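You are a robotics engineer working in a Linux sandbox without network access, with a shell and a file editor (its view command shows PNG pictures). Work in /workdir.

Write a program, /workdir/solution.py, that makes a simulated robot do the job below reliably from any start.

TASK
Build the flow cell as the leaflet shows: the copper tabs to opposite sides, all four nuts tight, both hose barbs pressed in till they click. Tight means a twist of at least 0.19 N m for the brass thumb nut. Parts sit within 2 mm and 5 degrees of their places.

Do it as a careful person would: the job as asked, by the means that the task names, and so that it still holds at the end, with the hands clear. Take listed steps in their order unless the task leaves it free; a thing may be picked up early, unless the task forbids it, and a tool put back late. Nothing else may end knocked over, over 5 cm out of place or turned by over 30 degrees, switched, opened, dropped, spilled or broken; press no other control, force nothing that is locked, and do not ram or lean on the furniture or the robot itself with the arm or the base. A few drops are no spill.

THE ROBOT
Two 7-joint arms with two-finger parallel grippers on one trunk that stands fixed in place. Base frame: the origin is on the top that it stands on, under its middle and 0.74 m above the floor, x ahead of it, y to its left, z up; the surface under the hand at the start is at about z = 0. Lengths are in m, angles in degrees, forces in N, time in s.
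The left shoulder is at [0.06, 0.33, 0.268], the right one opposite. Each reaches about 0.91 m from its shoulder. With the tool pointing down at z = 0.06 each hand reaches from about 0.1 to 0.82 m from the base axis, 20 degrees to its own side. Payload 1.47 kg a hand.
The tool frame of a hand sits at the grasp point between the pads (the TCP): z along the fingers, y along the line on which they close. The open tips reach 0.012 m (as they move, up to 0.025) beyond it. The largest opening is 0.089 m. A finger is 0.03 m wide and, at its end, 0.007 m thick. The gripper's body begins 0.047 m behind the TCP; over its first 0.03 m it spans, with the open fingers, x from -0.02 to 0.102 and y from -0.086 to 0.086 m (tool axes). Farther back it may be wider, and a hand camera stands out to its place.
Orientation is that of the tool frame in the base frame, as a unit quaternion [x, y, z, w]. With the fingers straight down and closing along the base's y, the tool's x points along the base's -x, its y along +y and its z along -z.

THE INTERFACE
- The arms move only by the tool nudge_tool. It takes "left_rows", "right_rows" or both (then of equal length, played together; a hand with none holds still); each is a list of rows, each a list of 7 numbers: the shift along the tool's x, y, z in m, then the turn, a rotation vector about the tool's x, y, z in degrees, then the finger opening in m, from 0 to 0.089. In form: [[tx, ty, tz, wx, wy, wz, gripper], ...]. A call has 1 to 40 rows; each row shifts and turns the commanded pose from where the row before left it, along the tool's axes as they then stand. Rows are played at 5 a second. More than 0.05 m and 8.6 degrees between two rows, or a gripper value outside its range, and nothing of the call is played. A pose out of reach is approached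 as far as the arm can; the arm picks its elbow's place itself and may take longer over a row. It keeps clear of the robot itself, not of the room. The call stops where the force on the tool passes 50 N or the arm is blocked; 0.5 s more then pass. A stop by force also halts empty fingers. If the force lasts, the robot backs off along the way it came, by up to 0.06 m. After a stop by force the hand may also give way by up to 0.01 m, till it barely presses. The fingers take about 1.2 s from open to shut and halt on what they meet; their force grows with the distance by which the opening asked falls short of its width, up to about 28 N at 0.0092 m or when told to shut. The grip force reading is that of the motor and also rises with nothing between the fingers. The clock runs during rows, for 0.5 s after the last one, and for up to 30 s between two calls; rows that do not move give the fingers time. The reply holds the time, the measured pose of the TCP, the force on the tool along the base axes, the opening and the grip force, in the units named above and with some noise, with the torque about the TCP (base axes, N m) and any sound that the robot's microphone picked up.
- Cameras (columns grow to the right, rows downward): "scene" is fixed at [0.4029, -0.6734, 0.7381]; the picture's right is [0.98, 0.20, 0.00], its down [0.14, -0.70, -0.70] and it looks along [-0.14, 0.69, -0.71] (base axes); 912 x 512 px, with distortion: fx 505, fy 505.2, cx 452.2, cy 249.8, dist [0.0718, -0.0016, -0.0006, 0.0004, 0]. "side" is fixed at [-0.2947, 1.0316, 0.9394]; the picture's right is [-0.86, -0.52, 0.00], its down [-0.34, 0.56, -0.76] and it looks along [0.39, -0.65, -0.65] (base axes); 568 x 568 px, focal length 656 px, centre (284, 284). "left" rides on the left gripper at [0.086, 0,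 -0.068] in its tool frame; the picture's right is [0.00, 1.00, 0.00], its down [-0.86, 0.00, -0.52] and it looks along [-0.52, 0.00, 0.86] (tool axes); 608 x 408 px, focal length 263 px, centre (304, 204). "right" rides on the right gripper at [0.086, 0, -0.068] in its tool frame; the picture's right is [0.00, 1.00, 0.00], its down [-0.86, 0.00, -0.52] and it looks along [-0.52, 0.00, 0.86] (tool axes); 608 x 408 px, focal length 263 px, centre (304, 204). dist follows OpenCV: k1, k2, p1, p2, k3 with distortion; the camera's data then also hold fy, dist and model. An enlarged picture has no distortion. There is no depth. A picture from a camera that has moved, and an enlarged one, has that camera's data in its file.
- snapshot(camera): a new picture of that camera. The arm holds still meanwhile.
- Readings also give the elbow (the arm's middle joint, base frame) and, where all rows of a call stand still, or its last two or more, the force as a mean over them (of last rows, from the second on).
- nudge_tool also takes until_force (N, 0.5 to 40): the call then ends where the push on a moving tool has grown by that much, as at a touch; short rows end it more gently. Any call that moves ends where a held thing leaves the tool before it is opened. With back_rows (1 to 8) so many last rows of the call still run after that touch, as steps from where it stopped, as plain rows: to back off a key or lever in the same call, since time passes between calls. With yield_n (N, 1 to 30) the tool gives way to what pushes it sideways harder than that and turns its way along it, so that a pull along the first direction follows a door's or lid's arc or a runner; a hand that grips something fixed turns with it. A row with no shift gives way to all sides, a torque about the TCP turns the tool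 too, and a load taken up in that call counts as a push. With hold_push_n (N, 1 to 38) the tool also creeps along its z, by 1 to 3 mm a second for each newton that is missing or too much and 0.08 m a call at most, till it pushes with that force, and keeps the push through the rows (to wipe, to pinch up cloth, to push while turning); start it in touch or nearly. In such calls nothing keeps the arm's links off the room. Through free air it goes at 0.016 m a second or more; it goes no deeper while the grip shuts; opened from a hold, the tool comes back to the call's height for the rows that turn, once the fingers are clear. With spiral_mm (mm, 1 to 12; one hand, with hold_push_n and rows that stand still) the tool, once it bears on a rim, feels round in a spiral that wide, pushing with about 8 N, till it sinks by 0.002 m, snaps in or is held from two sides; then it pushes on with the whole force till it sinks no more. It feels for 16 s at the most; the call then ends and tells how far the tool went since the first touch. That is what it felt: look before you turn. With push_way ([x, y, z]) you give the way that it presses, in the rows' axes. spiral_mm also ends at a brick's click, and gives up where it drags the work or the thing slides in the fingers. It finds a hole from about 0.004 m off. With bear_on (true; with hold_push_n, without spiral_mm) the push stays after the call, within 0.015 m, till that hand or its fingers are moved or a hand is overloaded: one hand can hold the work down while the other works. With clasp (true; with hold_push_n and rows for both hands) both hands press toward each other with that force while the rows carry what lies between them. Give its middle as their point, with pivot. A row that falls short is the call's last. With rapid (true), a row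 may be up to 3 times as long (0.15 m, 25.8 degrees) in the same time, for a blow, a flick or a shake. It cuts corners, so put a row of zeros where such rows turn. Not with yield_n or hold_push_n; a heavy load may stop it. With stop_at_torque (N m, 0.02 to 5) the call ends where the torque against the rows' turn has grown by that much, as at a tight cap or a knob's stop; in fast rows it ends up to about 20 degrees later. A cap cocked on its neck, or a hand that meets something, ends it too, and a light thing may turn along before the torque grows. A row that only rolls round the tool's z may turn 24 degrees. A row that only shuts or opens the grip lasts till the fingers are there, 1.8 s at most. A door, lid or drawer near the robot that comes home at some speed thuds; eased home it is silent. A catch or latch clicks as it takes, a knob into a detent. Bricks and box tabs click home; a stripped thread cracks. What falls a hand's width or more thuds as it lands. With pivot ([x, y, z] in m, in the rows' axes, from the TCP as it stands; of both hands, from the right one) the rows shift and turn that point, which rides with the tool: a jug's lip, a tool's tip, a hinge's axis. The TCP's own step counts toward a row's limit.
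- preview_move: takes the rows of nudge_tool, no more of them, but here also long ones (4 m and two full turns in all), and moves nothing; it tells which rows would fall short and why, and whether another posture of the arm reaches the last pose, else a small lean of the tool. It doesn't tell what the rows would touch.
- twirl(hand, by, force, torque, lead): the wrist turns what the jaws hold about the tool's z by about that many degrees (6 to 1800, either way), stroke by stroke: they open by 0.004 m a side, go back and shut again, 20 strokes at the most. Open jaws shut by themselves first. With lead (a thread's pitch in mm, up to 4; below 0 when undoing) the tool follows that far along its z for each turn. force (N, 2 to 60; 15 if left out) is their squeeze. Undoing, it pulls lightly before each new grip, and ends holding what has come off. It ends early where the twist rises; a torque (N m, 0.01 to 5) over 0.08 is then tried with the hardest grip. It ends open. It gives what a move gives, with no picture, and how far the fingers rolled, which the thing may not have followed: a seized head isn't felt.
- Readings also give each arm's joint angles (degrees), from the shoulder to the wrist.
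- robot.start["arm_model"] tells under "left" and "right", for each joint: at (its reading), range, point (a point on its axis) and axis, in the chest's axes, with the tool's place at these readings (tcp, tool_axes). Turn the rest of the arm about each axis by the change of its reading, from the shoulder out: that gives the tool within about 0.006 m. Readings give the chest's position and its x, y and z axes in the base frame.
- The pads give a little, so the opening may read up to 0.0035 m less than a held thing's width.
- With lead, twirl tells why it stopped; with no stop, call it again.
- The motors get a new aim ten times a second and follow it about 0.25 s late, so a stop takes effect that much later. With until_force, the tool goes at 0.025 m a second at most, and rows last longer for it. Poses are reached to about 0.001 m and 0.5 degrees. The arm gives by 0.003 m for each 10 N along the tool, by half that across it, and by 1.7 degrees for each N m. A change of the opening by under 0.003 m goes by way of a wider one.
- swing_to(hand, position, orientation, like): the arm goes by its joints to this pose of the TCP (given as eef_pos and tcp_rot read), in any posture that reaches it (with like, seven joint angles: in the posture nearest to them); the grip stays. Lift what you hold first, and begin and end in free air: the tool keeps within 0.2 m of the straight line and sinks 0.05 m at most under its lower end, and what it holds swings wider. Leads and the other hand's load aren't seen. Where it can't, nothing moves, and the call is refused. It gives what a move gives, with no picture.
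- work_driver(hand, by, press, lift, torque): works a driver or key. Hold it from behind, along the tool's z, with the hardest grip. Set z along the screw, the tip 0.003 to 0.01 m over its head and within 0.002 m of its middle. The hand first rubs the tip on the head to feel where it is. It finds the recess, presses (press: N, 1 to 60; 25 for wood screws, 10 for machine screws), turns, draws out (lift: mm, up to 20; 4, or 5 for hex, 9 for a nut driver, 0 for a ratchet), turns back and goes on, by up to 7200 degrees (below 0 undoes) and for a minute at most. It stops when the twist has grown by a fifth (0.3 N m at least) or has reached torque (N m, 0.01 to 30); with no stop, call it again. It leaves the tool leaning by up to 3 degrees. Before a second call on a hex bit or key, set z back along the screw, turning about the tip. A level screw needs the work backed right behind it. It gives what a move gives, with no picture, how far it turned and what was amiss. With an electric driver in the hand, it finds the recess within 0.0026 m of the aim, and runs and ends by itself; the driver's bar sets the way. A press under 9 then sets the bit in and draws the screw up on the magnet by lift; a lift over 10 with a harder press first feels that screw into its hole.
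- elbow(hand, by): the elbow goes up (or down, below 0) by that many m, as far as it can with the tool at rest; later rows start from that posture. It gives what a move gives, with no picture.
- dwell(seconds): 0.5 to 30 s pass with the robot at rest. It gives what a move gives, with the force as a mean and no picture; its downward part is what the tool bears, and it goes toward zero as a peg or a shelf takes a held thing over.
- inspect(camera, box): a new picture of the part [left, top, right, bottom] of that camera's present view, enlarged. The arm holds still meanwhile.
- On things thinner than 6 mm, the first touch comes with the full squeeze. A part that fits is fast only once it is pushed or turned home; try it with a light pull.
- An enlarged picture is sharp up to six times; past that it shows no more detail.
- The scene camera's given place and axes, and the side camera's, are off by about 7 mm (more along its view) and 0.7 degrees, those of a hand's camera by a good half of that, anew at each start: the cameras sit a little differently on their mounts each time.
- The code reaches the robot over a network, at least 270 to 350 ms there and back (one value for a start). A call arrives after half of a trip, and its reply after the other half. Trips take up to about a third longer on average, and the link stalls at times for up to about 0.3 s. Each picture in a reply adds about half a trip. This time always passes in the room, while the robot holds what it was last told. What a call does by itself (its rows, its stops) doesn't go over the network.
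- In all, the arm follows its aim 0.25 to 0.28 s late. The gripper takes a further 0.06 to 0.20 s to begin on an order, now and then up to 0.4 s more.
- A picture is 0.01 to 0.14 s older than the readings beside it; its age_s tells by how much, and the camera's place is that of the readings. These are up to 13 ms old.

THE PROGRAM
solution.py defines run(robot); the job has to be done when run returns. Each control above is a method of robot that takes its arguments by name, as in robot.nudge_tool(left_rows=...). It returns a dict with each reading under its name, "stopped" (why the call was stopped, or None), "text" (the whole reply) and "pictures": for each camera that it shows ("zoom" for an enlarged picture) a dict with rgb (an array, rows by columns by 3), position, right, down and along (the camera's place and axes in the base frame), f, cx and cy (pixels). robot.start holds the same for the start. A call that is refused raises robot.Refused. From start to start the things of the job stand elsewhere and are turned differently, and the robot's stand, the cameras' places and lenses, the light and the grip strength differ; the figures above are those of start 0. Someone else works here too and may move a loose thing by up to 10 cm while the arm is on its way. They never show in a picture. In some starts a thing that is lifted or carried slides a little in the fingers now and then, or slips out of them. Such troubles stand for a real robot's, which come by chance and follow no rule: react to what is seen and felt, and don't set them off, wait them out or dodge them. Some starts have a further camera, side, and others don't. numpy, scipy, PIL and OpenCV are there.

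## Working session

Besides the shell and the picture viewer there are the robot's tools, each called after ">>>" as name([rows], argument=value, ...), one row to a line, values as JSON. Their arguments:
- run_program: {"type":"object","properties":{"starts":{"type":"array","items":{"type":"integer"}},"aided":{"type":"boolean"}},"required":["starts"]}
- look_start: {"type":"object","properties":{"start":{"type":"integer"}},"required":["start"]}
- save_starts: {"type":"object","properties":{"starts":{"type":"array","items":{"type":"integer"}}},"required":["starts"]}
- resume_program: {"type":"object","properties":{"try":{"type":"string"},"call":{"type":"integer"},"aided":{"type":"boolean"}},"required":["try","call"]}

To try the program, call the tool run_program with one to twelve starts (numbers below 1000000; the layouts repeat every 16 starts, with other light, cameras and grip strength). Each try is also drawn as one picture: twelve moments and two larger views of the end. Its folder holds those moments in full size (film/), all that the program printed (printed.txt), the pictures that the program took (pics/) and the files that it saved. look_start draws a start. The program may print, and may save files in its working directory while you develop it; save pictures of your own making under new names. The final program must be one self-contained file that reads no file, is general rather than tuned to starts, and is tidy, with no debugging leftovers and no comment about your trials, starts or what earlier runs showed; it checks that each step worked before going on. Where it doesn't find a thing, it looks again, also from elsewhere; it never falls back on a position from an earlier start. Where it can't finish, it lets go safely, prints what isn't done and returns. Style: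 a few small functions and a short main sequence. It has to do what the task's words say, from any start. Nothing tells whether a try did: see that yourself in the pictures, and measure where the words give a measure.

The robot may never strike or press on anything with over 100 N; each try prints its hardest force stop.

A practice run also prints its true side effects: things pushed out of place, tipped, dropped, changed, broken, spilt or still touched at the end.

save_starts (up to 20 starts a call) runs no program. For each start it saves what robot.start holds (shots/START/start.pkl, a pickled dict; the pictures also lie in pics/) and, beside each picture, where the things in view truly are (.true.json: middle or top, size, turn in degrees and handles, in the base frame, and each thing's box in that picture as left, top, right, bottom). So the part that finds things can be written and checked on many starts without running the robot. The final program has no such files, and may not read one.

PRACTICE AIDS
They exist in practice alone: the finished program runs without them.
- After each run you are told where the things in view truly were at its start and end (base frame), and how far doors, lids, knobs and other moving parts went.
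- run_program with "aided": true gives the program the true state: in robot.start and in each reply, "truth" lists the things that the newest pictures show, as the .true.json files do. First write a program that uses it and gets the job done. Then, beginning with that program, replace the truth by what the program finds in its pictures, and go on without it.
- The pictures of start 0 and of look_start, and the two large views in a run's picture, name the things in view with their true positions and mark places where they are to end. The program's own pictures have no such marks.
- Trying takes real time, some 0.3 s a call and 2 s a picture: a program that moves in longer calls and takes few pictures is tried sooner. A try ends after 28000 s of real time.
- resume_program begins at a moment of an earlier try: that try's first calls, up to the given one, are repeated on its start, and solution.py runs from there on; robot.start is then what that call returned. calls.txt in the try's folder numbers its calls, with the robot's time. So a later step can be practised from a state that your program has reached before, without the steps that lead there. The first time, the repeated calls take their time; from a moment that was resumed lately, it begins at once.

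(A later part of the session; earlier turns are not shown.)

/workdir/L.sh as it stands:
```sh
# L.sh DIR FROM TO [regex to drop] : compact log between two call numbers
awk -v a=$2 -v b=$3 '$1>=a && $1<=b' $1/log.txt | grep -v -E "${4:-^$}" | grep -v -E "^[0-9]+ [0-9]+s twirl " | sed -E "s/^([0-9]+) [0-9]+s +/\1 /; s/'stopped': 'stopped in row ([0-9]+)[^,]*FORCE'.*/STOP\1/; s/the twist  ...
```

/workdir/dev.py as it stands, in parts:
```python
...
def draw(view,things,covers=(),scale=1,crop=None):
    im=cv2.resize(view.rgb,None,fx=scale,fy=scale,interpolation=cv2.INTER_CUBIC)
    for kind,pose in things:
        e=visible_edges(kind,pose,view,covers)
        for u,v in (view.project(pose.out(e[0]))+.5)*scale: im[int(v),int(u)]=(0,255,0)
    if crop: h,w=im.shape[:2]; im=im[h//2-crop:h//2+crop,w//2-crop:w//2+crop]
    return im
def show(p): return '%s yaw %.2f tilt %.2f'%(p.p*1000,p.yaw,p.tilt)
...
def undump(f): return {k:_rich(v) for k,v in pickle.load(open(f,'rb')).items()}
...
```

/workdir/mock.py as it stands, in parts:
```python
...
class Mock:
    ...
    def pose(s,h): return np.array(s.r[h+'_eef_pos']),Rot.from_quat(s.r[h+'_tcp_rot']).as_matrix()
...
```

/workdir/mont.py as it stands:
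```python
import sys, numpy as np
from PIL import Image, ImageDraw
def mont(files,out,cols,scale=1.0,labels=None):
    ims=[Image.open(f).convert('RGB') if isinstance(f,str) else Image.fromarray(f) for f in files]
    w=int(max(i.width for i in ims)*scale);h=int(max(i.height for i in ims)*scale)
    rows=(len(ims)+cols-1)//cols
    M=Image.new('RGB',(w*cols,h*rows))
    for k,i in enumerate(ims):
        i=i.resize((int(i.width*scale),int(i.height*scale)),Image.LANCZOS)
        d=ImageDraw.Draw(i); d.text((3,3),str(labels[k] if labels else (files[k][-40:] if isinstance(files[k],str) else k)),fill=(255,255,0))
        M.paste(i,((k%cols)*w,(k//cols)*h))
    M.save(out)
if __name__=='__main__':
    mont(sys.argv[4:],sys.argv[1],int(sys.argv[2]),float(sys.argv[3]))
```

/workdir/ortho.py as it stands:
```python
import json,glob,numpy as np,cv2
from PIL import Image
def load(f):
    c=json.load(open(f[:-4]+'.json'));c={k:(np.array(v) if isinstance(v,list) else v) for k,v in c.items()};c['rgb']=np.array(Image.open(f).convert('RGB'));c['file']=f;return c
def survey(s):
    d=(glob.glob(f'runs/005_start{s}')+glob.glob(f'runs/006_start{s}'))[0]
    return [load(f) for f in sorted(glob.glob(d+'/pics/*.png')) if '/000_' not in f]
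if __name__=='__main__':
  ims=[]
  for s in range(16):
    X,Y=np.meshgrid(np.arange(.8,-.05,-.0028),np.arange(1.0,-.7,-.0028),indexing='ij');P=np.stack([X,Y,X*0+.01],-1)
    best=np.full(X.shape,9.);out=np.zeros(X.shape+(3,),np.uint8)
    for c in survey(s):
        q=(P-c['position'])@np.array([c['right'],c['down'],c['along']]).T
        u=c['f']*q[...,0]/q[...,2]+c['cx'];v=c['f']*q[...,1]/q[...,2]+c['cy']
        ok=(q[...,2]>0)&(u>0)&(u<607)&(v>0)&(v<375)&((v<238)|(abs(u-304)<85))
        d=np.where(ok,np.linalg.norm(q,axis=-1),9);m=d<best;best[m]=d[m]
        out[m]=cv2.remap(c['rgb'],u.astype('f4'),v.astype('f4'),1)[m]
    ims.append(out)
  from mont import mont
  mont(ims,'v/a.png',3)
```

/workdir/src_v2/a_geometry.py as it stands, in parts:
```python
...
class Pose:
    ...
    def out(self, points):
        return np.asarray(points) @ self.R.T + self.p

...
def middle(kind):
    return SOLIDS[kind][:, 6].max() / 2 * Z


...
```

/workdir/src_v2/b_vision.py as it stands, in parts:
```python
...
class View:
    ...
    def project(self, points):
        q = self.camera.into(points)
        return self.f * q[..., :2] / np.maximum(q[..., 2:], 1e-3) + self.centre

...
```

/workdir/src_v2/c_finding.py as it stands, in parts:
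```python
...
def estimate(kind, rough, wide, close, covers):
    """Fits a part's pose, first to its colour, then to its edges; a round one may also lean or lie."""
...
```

View /workdir/v/a.png

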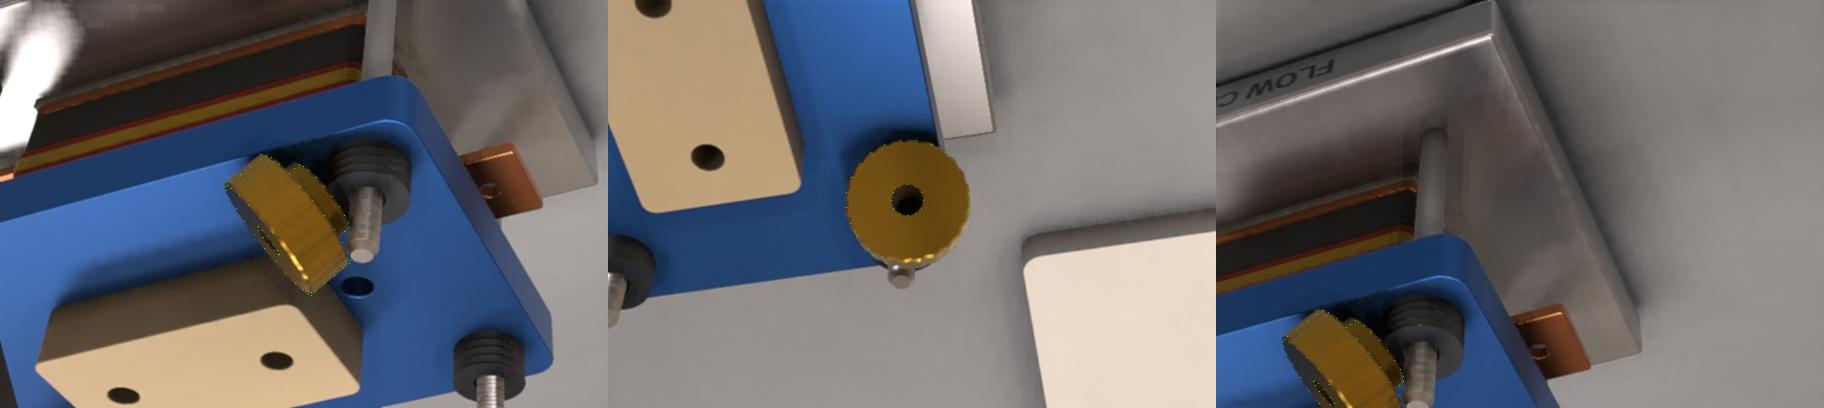

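```bash
cd /workdir && W=260 sh L.sh runs/023_start9 170 196 'sighted' | cut -c1-260; echo; W=260 sh L.sh runs/023_start9 611 742 'sighted' | grep -v -E "nudge [1-9] "
```

```text
171 l nudge 21 (345.7 562.4 108.9 y1.9 t15.1) F [-0.1 0.6 0.3] w61.9/0 J [-118 54 95 131 -56 85 10] 
172 hover (330.8 562.4 14.3 y2.0 t0.4) 0.986
173 l nudge 3 (332.4 561.1 59.7 y1.9 t15.1) F [ 0.8 -0.5 0.4] w61.9/0 
174 l nudge 6 {uf4} (327.5 562.0 42.0 y1.9 t15.1) F [-0.1 -0.6 0.2] w61.9/0 J [-118 57 85 136 -65 78 12] 
175 l nudge 7 {uf4} (327.1 561.7 37.0 y1.9 t15.1) F [-0.1 0.3 1.1] w61.9/0 J [-117 57 84 136 -65 78 13] 
175 early 0.228
176 l nudge 2 (327.1 561.7 37.0 y1.9 t15.1) F [-0.5 -0.3 -1.1] w52.1/27 
177 l nudge 4 (327.7 562.2 46.5 y1.9 t15.1) F [ 0.3 -0.4 -1.3] w52.1/27 
178 l nudge 2 (327.3 562.2 72.3 y1.9 t15.1) F [-0.4 -0.2 -1.4] w52.1/27 
179 preview left hand(row 6: the arm would meet the robot's body; short by 0.01 m and 0.0 degrees; another posture of the arm reaches the last pose)
180 l nudge 7 (315.9 552.4 246.4 y1.9 t15.1) F [ 0.4 -0.9 -1.4] w52.1/28 J [-130 51 117 125 -43 102 5] 
181 l swing 0 (307.8 476.9 247.7 y31.5 t15.0) F [ 0.3 -0.3 -1.3] w52.1/27 J [-152 38 132 134 -21 90 26] 
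182 REFUSED swing_to it found no way there; nothing moved
183 preview left hand(row 5: the arm would meet the robot's body; short by 0.058 m and 0.0 degrees; another posture of the arm reaches the last pose)
184 l nudge 4 (307.8 477.0 247.6 y31.4 t15.1) F [-1. 0.7 -0.8] w52.1/28 
185 REFUSED swing_to it found no way there; nothing moved
186 preview left hand(row 5: the arm would meet the robot's body; short by 0.058 m and 0.0 degrees; another posture of the arm reaches the last pose)
186 TROUBLE putting in the collector the left hand finds no way
187 l nudge 2 (307.8 477.0 247.6 y31.4 t15.1) F [-0.2 -0.4 -0.7] w52.1/27 
188 l nudge 4 (307.8 477.4 258.3 y31.4 t15.0) F [ 0.3 -0.8 -1.7] w52.1/27 
189 l nudge 2 (306.2 477.1 283.2 y31.5 t15.1) F [ 0.3 0. -2.5] w52.1/27 
189 set down [3.900 (200.0 -50.0 0.0 y-60.0 t0.0)]
191 l nudge 24 (197.7 -47.3 62.6 y-60.2 t15.2) F [ 0.5 0.4 -0.9] w52.1/27 J [-81 -16 149 128 12 54 -1] 
192 l nudge 11 {uf4} (198.2 -46.8 25.8 y-60.2 t15.1) F [ 0. -0.3 0.7] w52.1/27 J [-81 -21 150 129 17 50 -4] {STOP11
193 l nudge 2 (198.2 -46.8 25.8 y-60.2 t15.1) F [-0.6 0.1 -0.9] w58.4/0 
194 l nudge 4 (199.9 -49.6 37.1 y-60.1 t15.2) F [ 0.2 -0.2 0.2] w58.4/0 
195 l nudge 2 (201.1 -50.0 77.5 y-60.2 t15.1) F [0.1 0. 0.3] w58.4/0 
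195 ==== collector (199.9 -49.8 2.2 y-60.2 t0.1)

611 mark (258.7 330.5 0.0 y89.8 t0.0) 0.702
611 cell washer (52.6 -33.4 75.3 y-179.8 t0.5) 0.766 moved 0.448
611 ==== washer (130.0 397.5 0.0 y0.0 t0.0)
612 r elbow 0 {'by': 0.2} (294.0 383.0 158.0 y75.5 t15.3) F [0.8 0. 0.4] w21.6/0 {'right hand out of reach, approached as far as the arm can': 'row 1'} 
614 r nudge 35 (191.5 -617.2 346.9 y-65.1 t0.1) F [ 0. -0.9 0.1] w21.6/0 J [22 -65 -44 122 -42 109 48] 
615 l elbow 0 {'by': 0.2} (194.0 621.3 347.4 y65.2 t0.1) F [-0.9 0.1 -0.6] w22.0/0 
617 l nudge 11 (171.3 469.6 155.3 y60.0 t10.9) F [-0.5 -0.2 0.5] w88.1/0 J [-27 -54 -25 166 -17 77 25] 
621 l nudge 11 (88.4 472.6 153.4 y120.1 t10.8) F [ 0.3 -0.2 1. ] w88.1/0 J [-60 -70 -26 172 -17 84 54] 
623 measured [[(129.8 400.4 -0.2 y96.5 t0.0) 0.832 washer] [(128.0 388.5 -6.9 y83.6 t44.2) 0.429 barb]]
623 plan left (3.7 -1.0 30.1 y-15.0 t30.0) (130.4 404.2 30.0 y81.5 t30.0)
624 l elbow 0 {'by': 0.2} (88.5 472.5 153.3 y120.0 t10.7) F [0.1 0.6 0.5] w88.1/0 {'left hand out of reach, approached as far as the arm can': 'row 1'} 
625 preview left hand(row 5: the arm would meet the robot's body; short by 0.013 m and 0.0 degrees; no clear posture reaches the last pose from here; it does with the tool turned by [2.0, 13.0, -7.0] degrees about the base axes)
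625 plan left (3.7 -1.0 30.1 y-15.0 t30.0) (130.4 404.2 30.0 y81.5 t30.0)
626 preview left hand(row 5: the arm would meet the robot's body; short by 0.013 m and 0.0 degrees; no clear posture reaches the last pose from here; it does with the tool turned by [2.0, 13.0, -7.0] degrees about the base axes)
626 plan left (3.7 -1.0 30.1 y-15.0 t30.0) (130.4 404.2 30.0 y81.5 t30.0)
627 preview left hand(row 5: the arm would meet the robot's body; short by 0.013 m and 0.0 degrees; no clear posture reaches the last pose from here; it does with the tool turned by [2.0, 13.0, -7.0] degrees about the base axes)
627 plan left (3.7 -1.0 30.1 y-15.0 t30.0) (130.4 404.2 30.0 y81.5 t30.0)
628 preview left hand(row 5: the arm would meet the robot's body; short by 0.013 m and 0.0 degrees; no clear posture reaches the last pose from here; it does with the tool turned by [2.0, 13.0, -7.0] degrees about the base axes)
628 TROUBLE putting in the washer no hand gets at it
628 ==== washer (129.8 400.4 -0.2 y96.5 t0.0)
634 l nudge 14 (207.5 428.1 155.7 y20.1 t11.1) F [ 1. 0.1 -0.2] w88.1/0 J [-28 -50 -3 167 -4 75 -8] 
636 measured [[(129.7 400.4 -0.4 y130.4 t0.0) 0.953 washer] [(126.9 393.5 -9.4 y71.0 t33.5) 0.388 barb]]
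636 plan left (2.7 -2.7 30.1 y-45.0 t30.0) (130.0 404.2 29.7 y85.4 t30.0)
637 preview left hand(row 6: the arm would meet the robot's body; short by 0.019 m and 0.0 degrees; no clear posture reaches the last pose from here; it does with the tool turned by [2.0, 26.0, -15.0] degrees about the base axes)
637 plan left (2.7 -2.7 30.1 y-45.0 t30.0) (130.0 404.2 29.7 y85.4 t30.0)
638 preview left hand(row 6: the arm would meet the robot's body; short by 0.019 m and 0.0 degrees; no clear posture reaches the last pose from here; it does with the tool turned by [2.0, 26.0, -15.0] degrees about the base axes)
638 plan left (2.7 -2.7 30.1 y-45.0 t30.0) (130.0 404.2 29.7 y85.4 t30.0)
639 preview left hand(row 6: the arm would meet the robot's body; short by 0.019 m and 0.0 degrees; no clear posture reaches the last pose from here; it does with the tool turned by [2.0, 26.0, -15.0] degrees about the base axes)
639 plan left (2.7 -2.7 30.1 y-45.0 t30.0) (130.0 404.2 29.7 y85.4 t30.0)
640 preview left hand(row 6: the arm would meet the robot's body; short by 0.019 m and 0.0 degrees; no clear posture reaches the last pose from here; it does with the tool turned by [2.0, 26.0, -15.0] degrees about the base axes)
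640 TROUBLE putting in the washer no hand gets at it
640 ==== washer (129.7 400.4 -0.4 y130.4 t0.0)
646 l nudge 13 (116.1 480.5 155.1 y99.5 t11.0) F [-0.9 -1.5 0.8] w88.1/0 J [-66 -58 -10 170 -3 78 30] 
648 measured [[(129.5 400.4 -0.6 y107.2 t0.0) 0.963 washer] [(124.8 391.4 -12.6 y62.3 t37.6) 0.408 barb]]
648 TROUBLE putting in the washer no hand gets at it
648 ==== washer (129.5 400.4 -0.6 y107.2 t0.0)
654 l nudge 13 (207.0 427.9 154.4 y20.3 t11.1) F [ 0.3 -0.1 0.4] w88.1/0 J [-28 -50 -3 167 -4 74 -8] 
656 measured [[(129.7 400.7 -0.0 y-157.4 t0.0) 0.963 washer] [(127.8 390.2 -7.7 y82.8 t50.1) 0.400 barb]]
656 TROUBLE putting in the washer no hand gets at it
656 ==== washer (129.7 400.7 -0.0 y-157.4 t0.0)
662 l nudge 14 (114.4 481.3 154.7 y100.2 t10.7) F [-1. -0.1 0.4] w88.1/0 J [-66 -58 -10 170 -4 77 31] 
664 measured [[(129.8 400.3 0.5 y-168.4 t0.0) 0.710 washer] [(125.3 393.3 -10.1 y52.3 t36.1) 0.388 barb]]
664 plan left (-3.7 -1.0 30.1 y-165.0 t30.0) (133.3 402.0 30.7 y26.6 t30.0)
666 l nudge 13 (167.6 418.3 95.4 y26.5 t29.9) F [-0.1 0.3 -0.3] w25.7/0 J [-31 -28 -3 166 -5 72 -4] 
667 hover (129.3 400.8 -0.1 y-168.4 t0.2) 0.981
670 early -0.528
674 preview left hand(row 1: the arm would meet the robot's body; short by 0.045 m and 0.0 degrees; another posture of the arm reaches the last pose)
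675 l nudge 10 (133.6 402.3 38.7 y26.6 t29.9) F [-0.7 -0.3 0.4] w15.8/28 J [-32 -24 -4 176 -8 58 -3] {'left hand out of reach, approached as far as the arm can': "row 1 (row 1: the arm would meet the robot's body; short by 0.025 m and 0.0 degrees)"} 
676 l swing 0 (242.9 361.1 212.1 y-4.4 t29.7) F [ 0.7 -0.1 0.1] w15.8/28 J [24 -33 -24 146 -12 95 4] 
677 l swing 0 (279.8 259.7 248.2 y-35.1 t30.0) F [ 0.3 0.4 -0.4] w15.8/28 J [104 -56 -58 131 -30 113 32] 
680 mark (259.4 331.1 0.0 y90.6 t0.0) 0.584
680 cell washer (-50.0 38.6 112.3 y39.4 t1.2) 0.889 moved 3.834
682 mark (259.5 331.1 0.0 y90.5 t0.0) 0.640
682 cell washer (-50.9 35.2 100.0 y39.9 t0.4) 0.870 moved 2.134
684 entry (-52.8 32.3 91.1 y40.0 t0.2) [0. 0.]
686 mark (259.6 330.9 0.0 y90.4 t0.0) 0.595
686 cell washer (-49.8 37.1 97.6 y37.6 t1.1) 0.574 moved 3.151
690 entry (-53.8 33.1 89.2 y40.4 t0.0) [0. 0.]
692 l nudge 11 {uf5} (240.4 270.7 106.0 y-31.9 t29.7) F [ 1.3 -0.5 0.9] w15.1/27 J [98 -60 -73 152 -43 95 36] {STOP11
692 seated (-53.5 30.3 73.3 y40.2 t0.4) False
696 mark (259.5 331.1 0.0 y90.5 t0.0) 0.664
696 cell washer (-55.9 25.7 71.1 y42.7 t8.6) 0.711 moved 9.144
696 TROUBLE putting in the washer it is not seen in its place
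696 ==== washer (234.3 275.0 71.1 y133.2 t8.6)
698 l nudge 16 (196.5 620.6 347.9 y65.1 t0.2) F [ 0.2 -0.5 0. ] w21.9/0 J [37 -76 -42 119 -50 121 59] 
699 preview right hand(row 12: joint 1, 7 at its end; short by 0.019 m and 7.0 degrees; another posture of the arm reaches the last pose)
701 r swing 0 (328.3 -295.8 247.9 y107.4 t5.8) F [ 0.8 -0.6 0. ] w88.7/0 J [79 -67 -43 145 -44 97 -52] 
702 r swing 0 (175.0 -10.2 248.1 y-80.1 t10.7) F [ 0.6 0. -0.6] w88.7/0 J [52 -35 12 146 16 60 136] 
708 r nudge 14 (313.2 293.6 205.5 y0.2 t10.7) F [-0.2 -0.6 -0.1] w88.7/0 J [56 56 23 37 -9 92 70] 
710 measured [[(236.7 272.6 74.7 y-78.4 t0.0) 0.991 washer] [(242.7 265.9 65.0 y141.5 t42.6) 0.464 barb]]
710 plan right (-2.8 -1.6 29.0 y30.0 t15.0) (234.6 275.0 103.7 y-48.4 t15.0)
711 r elbow 0 {'by': 0.2} (313.1 293.6 205.5 y0.1 t10.7) F [ 0.4 0.3 -0.1] w88.7/0 {'right hand out of reach, approached as far as the arm can': 'row 1'} 
713 r nudge 10 (247.2 260.4 177.3 y-48.2 t15.1) F [0.3 0.3 0.1] w26.0/0 J [52 28 20 93 5 54 115] 
714 hover (237.2 272.9 74.7 y-78.4 t0.2) 1.000
717 early -0.111
723 mark (259.6 331.3 -0.0 y90.3 t0.0) 0.700
723 cell washer (-52.1 34.6 111.5 y-159.7 t0.2) 0.958 moved 1.860
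725 mark (259.7 331.1 -0.0 y90.3 t0.0) 0.699
725 cell washer (-52.3 34.0 99.7 y-160.0 t0.2) 0.979 moved 0.097
727 entry (-51.2 32.1 94.9 y-160.1 t0.2) [0. 0.]
729 mark (259.6 331.3 -0.0 y90.3 t0.0) 0.721
729 cell washer (-52.5 32.4 99.6 y-160.1 t0.4) 0.979 moved 0.280
731 entry (-51.3 32.6 94.7 y-160.1 t0.3) [0. 0.]
733 mark (259.6 331.1 -0.0 y90.2 t0.0) 0.684
733 cell washer (-52.1 32.6 100.2 y-160.1 t0.5) 1.000 moved 0.379
736 entry (-51.4 33.6 89.6 y-160.1 t0.0) [0.8 0. ]
738 r nudge 10 {uf5} (224.4 279.9 103.1 y-39.7 t15.3) F [-0.6 1.4 0.8] w15.9/28 J [53 37 22 92 2 47 109] {STOP10
738 seated (-51.6 33.7 74.3 y-160.1 t0.3) False
742 mark (259.8 331.0 -0.0 y90.3 t0.0) 0.691
742 cell washer (-53.0 32.7 74.7 y-160.1 t0.5) 0.889 moved 1.133
742 ==== nut (517.5 15.0 0.0 y0.0 t0.0)
```

```bash
cd /workdir && ls v | head -50; ls runs/00[1-4]*/pics | head -60; W=200 sh L.sh runs/023_start9 1119 1275 'sighted|preview' | grep -v -E "nudge [1-5] \(" | sed -E 's/ J \[[^]]*\]//'
```

```text
a.png
b.png
c.png
runs/002_start0/pics:
000_left.json
000_left.png
000_right.json
000_right.png
000_scene.json
000_scene.png
000_side.json
000_side.png
001_zoom.json
001_zoom.png
002_zoom.json
002_zoom.png
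003_zoom.json
003_zoom.png
004_zoom.json
004_zoom.png
006_right.json
006_right.png

runs/003_start0/pics:
000_left.json
000_left.png
000_right.json
000_right.png
000_scene.json
000_scene.png
000_side.json
000_side.png
007_left.json
007_left.png
008_zoom.json
008_zoom.png
011_zoom.json
011_zoom.png
013_zoom.json
013_zoom.png
015_zoom.json
015_zoom.png
018_zoom.json
018_zoom.png
020_zoom.json
020_zoom.png
023_zoom.json
023_zoom.png

runs/004_start10/pics:
000_left.json
000_left.png
000_right.json
000_right.png
000_scene.json
000_scene.png
000_side.json
000_side.png
1119 ==== barb (560.0 60.0 0.0 y0.0 t0.0)
1121 l nudge 14 (545.0 -20.7 168.2 y-99.9 t10.6) F [-0.1 0.9 -0.5] w88.4/0 
1125 l nudge 14 (472.1 40.2 181.1 y179.8 t11.3) F [ 0.3 -0.5 -0.3] w88.4/0 
1127 measured [[(559.4 59.5 9.3 y-165.8 t16.0) 0.561 washer] [(558.1 58.7 0.3 y-1.7 t0.0) 0.745 barb]]
1127 plan left (0.0 0.0 36.0 y-75.0 t0.0) (558.1 58.7 36.2 y-76.7 t0.0)
1129 l nudge 16 (558.0 58.8 110.3 y-76.9 t0.3) F [-0.3 0.6 -0.5] w23.6/0 
1130 hover (558.6 58.4 0.4 y-1.7 t0.3) 0.744
1132 l nudge 6 {uf4} (558.6 58.8 41.4 y-76.9 t0.2) F [-0.3 0.1 1. ] w23.6/0 
1133 l nudge 7 {uf4} (558.7 58.6 37.1 y-76.9 t0.2) F [-0.9 -0.5 0. ] w23.6/0 
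1133 early 0.871
1138 l nudge 19 (259.0 346.8 149.0 y35.7 t0.1) F [1.1 0.3 0. ] w14.0/28 
1139 mark (260.1 330.2 63.0 y90.7 t0.0) 0.797
1139 cell barb (16.1 1.6 112.3 y20.2 t0.3) 0.725 moved 0.674
1140 l nudge 3 {uf6} (260.6 346.8 131.7 y35.7 t0.2) F [-0.2 0.9 -0.2] w14.0/28 
1141 mark (259.8 330.4 63.0 y90.7 t0.0) 0.803
1141 cell barb (16.6 0.2 94.6 y16.7 t1.5) 0.706 moved 1.026
1145 l nudge 8 {uf8} (260.0 347.5 120.2 y39.3 t0.5) F [-0.5 0.2 0.8] w14.0/28 
1145 entry (17.0 0.6 83.1 y20.2 t0.4) [0. 0.]
1146 l nudge 9 {uf8} (260.2 347.4 117.2 y39.3 t0.6) F [ 0.2 -1.1 1.1] w14.0/29 {STOP6
1146 seated (16.9 0.4 80.1 y20.2 t0.4) True
1150 mark (259.8 330.2 63.0 y90.7 t0.0) 0.675
1150 cell barb (17.6 0.2 77.6 y23.3 t4.3) 0.712 moved 2.897
1150 TROUBLE putting in the barb it is not seen in its place
1150 ==== barb (259.4 347.7 77.6 y114.0 t0.0)
1152 l nudge 16 (197.9 620.8 347.4 y64.5 t0.3) F [-0.4 0.2 -0.5] w20.0/0 
1153 r elbow 0 {'by': 0.2} (194.6 -620.9 346.2 y-65.0 t0.2) F [ 0.3 -0.1 0.7] w35.5/0 {'right hand out of reach, approached as far as the arm can': 'row 1'} 
1155 r nudge 40 (264.4 166.0 257.0 y-119.0 t9.6) F [ 0. -0.2 0. ] w88.8/0 
1156 r nudge 7 (273.1 266.9 242.9 y-80.0 t10.8) F [-0.6 0.7 -0.2] w88.8/0 
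1159 r elbow 0 {'by': 0.2} (272.8 266.9 243.4 y-80.0 t10.9) F [0.7 0. 0.3] w88.8/0 {'right hand out of reach, approached as far as the arm can': 'row 1'} 
1161 r nudge 11 (173.4 -9.5 246.7 y-80.0 t10.9) F [0.1 0.4 0.5] w88.8/0 
1162 r swing 0 (177.8 -10.8 247.4 y-158.2 t10.8) F [0.2 0. 0.5] w88.8/0 
1163 r swing 0 (180.6 -12.2 247.8 y123.8 t10.8) F [0.1 0.5 0.2] w88.8/0 
1164 r swing 0 (184.3 -14.1 248.1 y45.9 t11.1) F [-1. 0.3 0. ] w88.8/0 
1165 r swing 0 (188.2 -15.1 247.8 y-39.8 t11.0) F [-0.5 -0.1 0.2] w88.8/0 
1167 r nudge 12 (318.8 312.3 232.6 y-39.8 t11.0) F [-0.6 -0.3 0.1] w88.8/0 
1169 measured [[(260.2 347.8 93.4 y-91.6 t32.8) 0.619 washer] [(260.3 347.7 80.8 y-152.4 t0.0) 0.777 barb]]
1169 plan right (1.6 -2.8 39.0 y120.0 t15.0) (257.6 349.4 119.8 y-32.4 t15.0)
1170 r elbow 0 {'by': 0.2} (319.1 311.8 232.2 y-40.0 t11.0) F [-0.6 0.3 -0.4] w88.8/0 {'right hand out of reach, approached as far as the arm can': 'row 1'} 
1173 hover (260.6 347.6 81.0 y-152.4 t0.3) 0.770
1175 r nudge 6 {uf4} (259.2 348.6 124.5 y-32.5 t15.0) F [ 0.1 -0.4 -0.3] w23.8/0 
1176 r nudge 7 {uf4} (258.8 349.1 119.3 y-32.5 t15.0) F [-1. 0.1 -0.5] w23.8/0 
1176 early -0.176
1178 r nudge 7 {uf8} (258.6 348.7 119.4 y-32.4 t15.0) F [-1.3 -2.5 6.2] w14.2/28 
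1179 r nudge 5 {uf14} (258.5 348.7 119.4 y-31.9 t15.2) F [-1.1 -5. 10.9] w14.2/28 
1180 r nudge 7 {uf22} (258.6 348.7 119.4 y-32.0 t15.0) F [-2.5 -8.4 18.1] w14.2/28 
1180 seated (17.6 -0.8 80.8 y117.2 t0.3) False
1184 mark (260.4 330.3 63.0 y90.5 t0.0) 0.803
1184 cell barb (17.8 -0.6 81.5 y117.1 t0.9) 0.724 moved 1.862
1184 ==== barb (457.5 65.0 0.0 y0.0 t0.0)
1185 r elbow 0 {'by': 0.2} (260.1 348.6 157.8 y-32.0 t14.7) F [ 0.9 0.4 -0.2] w20.0/0 {'right hand out of reach, approached as far as the arm can': 'row 1'} 
1187 r nudge 14 (521.1 10.7 164.7 y-40.1 t11.2) F [ 0.7 -0.8 -0.4] w89.0/0 
1191 r nudge 13 (427.8 -19.7 177.8 y-120.1 t10.9) F [-0.1 -1. 0.5] w89.0/0 
1193 measured [[(455.5 63.6 10.7 y-38.2 t38.3) 0.600 washer] [(457.1 62.2 0.6 y144.9 t0.0) 0.778 barb]]
1193 plan right (0.0 0.0 36.0 y-15.0 t0.0) (457.1 62.2 36.6 y129.9 t0.0)
1195 r nudge 35 (456.2 61.6 110.0 y129.7 t0.5) F [-1. 0.1 0.1] w23.5/0 
1196 hover (456.7 62.3 0.8 y144.9 t0.3) 0.703
1198 r nudge 6 {uf4} (457.0 61.9 41.5 y129.8 t0.1) F [ 0.4 -0.2 1.1] w23.5/0 
1199 r nudge 6 {uf4} (457.4 62.2 36.2 y129.8 t0.1) F [-1.5 -0.5 -0.4] w23.5/0 
1199 early -0.353
1204 r nudge 19 (260.4 313.8 148.9 y15.7 t0.4) F [-0.4 0.5 -0.1] w13.9/28 
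1205 mark (260.1 330.9 63.0 y90.4 t0.0) 0.731
1205 cell barb (-16.1 0.5 114.9 y-59.7 t0.9) 0.753 moved 1.733
1206 r nudge 3 {uf6} (259.9 313.0 129.4 y15.7 t0.3) F [-0.1 -0.6 -0.1] w13.9/28 
1207 mark (260.4 331.6 63.0 y90.5 t0.0) 0.805
1207 cell barb (-17.5 0.7 94.7 y-59.9 t0.7) 0.771 moved 0.812
1211 r nudge 9 {uf8} (260.0 313.5 124.4 y15.3 t0.3) F [-0.5 0.6 0.9] w13.9/28 {STOP9
1211 entry (-17.0 0.6 89.7 y-60.3 t0.1) [0. 0.]
1212 r nudge 2 {uf6} (260.4 313.2 128.4 y15.7 t0.4) F [-0.1 0.3 0.3] w13.9/28 
1213 mark (260.1 331.4 63.0 y90.5 t0.0) 0.760
1213 cell barb (-17.3 0.4 94.1 y-59.9 t0.1) 0.741 moved 0.523
1217 r nudge 8 {uf8} (260.9 314.7 124.6 y15.5 t0.5) F [-0.1 -0.5 1.5] w13.9/28 {STOP8
1217 entry (-15.6 -0.3 90.3 y-60.1 t0.4) [0. 0.]
1218 r nudge 2 {uf6} (260.6 314.1 128.4 y15.9 t0.6) F [-0.4 0.2 -0.2] w13.9/29 
1219 mark (260.3 331.2 63.0 y90.5 t0.0) 0.744
1219 cell barb (-16.6 0.1 94.8 y-59.8 t0.5) 0.783 moved 0.902
1221 r nudge 8 {uf8} (261.0 315.0 124.4 y15.5 t0.6) F [0.1 0.6 0.8] w13.9/28 {STOP8
1221 entry (-15.4 -0.4 90.8 y-60.1 t0.4) [0.8 0. ]
1222 r nudge 2 {uf6} (260.9 313.4 128.2 y15.5 t0.8) F [ 0. -0.3 0. ] w13.9/28 
1223 mark (260.1 331.1 63.0 y90.5 t0.0) 0.745
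1223 cell barb (-17.3 -0.2 94.2 y-60.2 t0.5) 0.771 moved 0.361
1226 r nudge 9 {uf8} (260.8 314.0 124.4 y16.0 t0.7) F [-0.1 -0.2 0.9] w13.9/28 {STOP9
1226 entry (-16.5 -0.3 90.4 y-59.7 t0.4) [-0.8 0. ]
1227 r nudge 2 {uf6} (260.1 313.2 128.2 y16.0 t1.0) F [-0.3 -0.1 0.3] w13.9/28 
1228 mark (260.2 331.6 63.0 y90.5 t0.0) 0.776
1228 cell barb (-17.4 1.2 93.8 y-59.7 t0.9) 0.765 moved 0.773
1230 r nudge 9 {uf8} (260.7 314.6 124.4 y15.5 t0.8) F [0.1 0.5 1. ] w13.9/28 {STOP9
1230 entry (-15.8 0.4 90.0 y-60.2 t0.4) [0. 0.8]
1231 r nudge 2 {uf6} (261.7 313.8 129.3 y15.5 t1.3) F [-0.1 0.3 0.4] w13.9/28 
1232 mark (260.1 331.1 63.0 y90.5 t0.0) 0.743
1232 cell barb (-17.0 -0.3 94.8 y-60.4 t0.4) 0.780 moved 0.611
1234 r nudge 8 {uf8} (262.7 313.7 124.2 y16.0 t1.3) F [-1.3 0.3 0.5] w13.9/28 {STOP8
1234 entry (-17.2 -1.3 89.7 y-59.9 t0.1) [ 0. -0.8]
1234 TROUBLE putting in the barb it does not go in
1237 set down [4.723 (440.0 -130.0 0.0 y30.0 t0.0)]
1238 r elbow 0 {'by': 0.2} (261.9 313.5 158.1 y16.0 t1.3) F [-1.1 -0.1 0.2] w13.9/27 {'right hand out of reach, approached as far as the arm can': 'row 1'} 
1240 r nudge 16 (440.6 -130.4 73.4 y15.5 t1.3) F [-0.2 0. 0.1] w13.9/28 
1241 r nudge 11 {uf4} (441.4 -129.1 36.4 y15.6 t1.3) F [-0.2 -1. -0.5] w13.9/28 
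1242 r nudge 7 {uf4} (442.8 -129.3 35.8 y15.6 t1.3) F [-0.3 -0.6 0.3] w13.9/28 {STOP3
1245 ==== barb (441.7 -128.9 1.3 y30.3 t0.2)
1247 r nudge 6 (518.3 -100.4 168.8 y19.5 t11.0) F [-0.6 0.1 -0.1] w88.6/0 
1251 r nudge 14 (438.4 -42.7 179.8 y99.9 t10.9) F [-0.1 -0.1 0. ] w88.6/0 
1253 measured [[(442.0 -129.9 11.1 y118.7 t21.9) 0.598 washer] [(441.7 -128.5 0.9 y154.8 t0.0) 0.783 barb]]
1253 plan right (0.0 0.0 36.0 y105.0 t0.0) (441.7 -128.5 36.9 y-100.2 t0.0)
1255 r nudge 29 (441.5 -128.6 111.7 y-100.2 t0.3) F [ 1. -0.3 0.3] w23.9/0 
1256 hover (441.7 -129.3 1.0 y154.8 t0.3) 0.775
1258 r nudge 6 {uf4} (442.2 -129.5 41.5 y-100.2 t0.1) F [0.1 0.2 0.4] w23.9/0 
1259 r nudge 6 {uf4} (441.2 -128.2 37.0 y-100.2 t0.1) F [ 1.1 -0.8 -0.7] w23.9/0 
1259 early 0.102
1264 r nudge 19 (259.6 315.6 146.6 y15.5 t0.3) F [ 0.5 -0.3 0.6] w14.0/28 
1265 mark (260.2 331.1 63.0 y90.4 t0.0) 0.756
1265 cell barb (-14.5 -0.1 112.0 y-179.9 t1.0) 0.786 moved 1.377
1266 r nudge 3 {uf6} (259.5 314.2 128.9 y15.5 t0.3) F [-0.6 -0.4 0.1] w14.0/28 
1267 mark (260.1 331.5 63.0 y90.5 t0.0) 0.775
1267 cell barb (-16.0 -0.2 95.0 y-180.0 t0.8) 0.805 moved 0.717
1269 r nudge 8 {uf8} (259.4 313.3 124.2 y15.6 t0.8) F [ 0.2 -0.1 7.6] w14.0/28 
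1269 entry (-16.6 -0.1 90.3 y-179.8 t0.5) [0. 0.]
1270 r nudge 2 {uf6} (260.0 311.7 127.7 y15.5 t0.3) F [-0.2 -0.2 -0.7] w14.0/28 
1271 mark (260.3 331.6 63.0 y90.5 t0.0) 0.795
1271 cell barb (-18.2 -0.2 92.7 y-180.0 t1.2) 0.753 moved 1.182
1275 r nudge 8 {uf8} (259.2 313.8 124.6 y15.5 t0.7) F [0. 0.6 1.2] w14.0/28 {STOP8
1275 entry (-15.9 0.5 89.6 y-180.0 t0.4) [0. 0.]
```

```bash
cd /workdir && cat > t8.py <<'E'
from dev import *
fs=sorted(glob.glob('runs/023_start[029]/d*_barb.pkl'));print(fs)
ims=[]
for f in fs[:6]:
    d=undump(f);pose,share=estimate('barb',d['rough'],d['wide'],d['close'],d['covers']);print(show(pose),share)
    v=d['close'][0];uv=v.project(pose.out(middle('barb'))).astype(int)
    im=draw(v,[('barb',pose)],scale=2);u,w=uv*2
    im=cv2.copyMakeBorder(im,300,300,300,300,0)[w+100:w+500,u+160:u+440]
    ims.append((255*(im/255.)**.5).astype(np.uint8))
cv2.imwrite('v/a.png',np.hstack(ims)[...,::-1])
E
python3 t8.py
```

```text
['runs/023_start0/d1078_barb.pkl', 'runs/023_start0/d1109_barb.pkl', 'runs/023_start2/d1434_barb.pkl', 'runs/023_start2/d1466_barb.pkl', 'runs/023_start9/d1127_barb.pkl', 'runs/023_start9/d1169_barb.pkl', 'runs/023_start9/d1193_barb.pkl', 'runs/023_start9/d1253_barb.pkl']
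[ 440.51 -353.86    0.31] yaw 173.75 tilt 0.00 0.7354497354497355
[400.6   24.64   0.2 ] yaw 170.05 tilt 0.00 0.7905759162303665
[347.77  69.44  -0.21] yaw 156.88 tilt 0.00 0.7842105263157895
[344.44 109.84   0.07] yaw 11.05 tilt 0.00 0.7407407407407407
[558.07  58.71   0.27] yaw -1.72 tilt 0.00 0.7446808510638298
[260.34 347.7   80.79] yaw -152.36 tilt 0.00 0.7771428571428571
```

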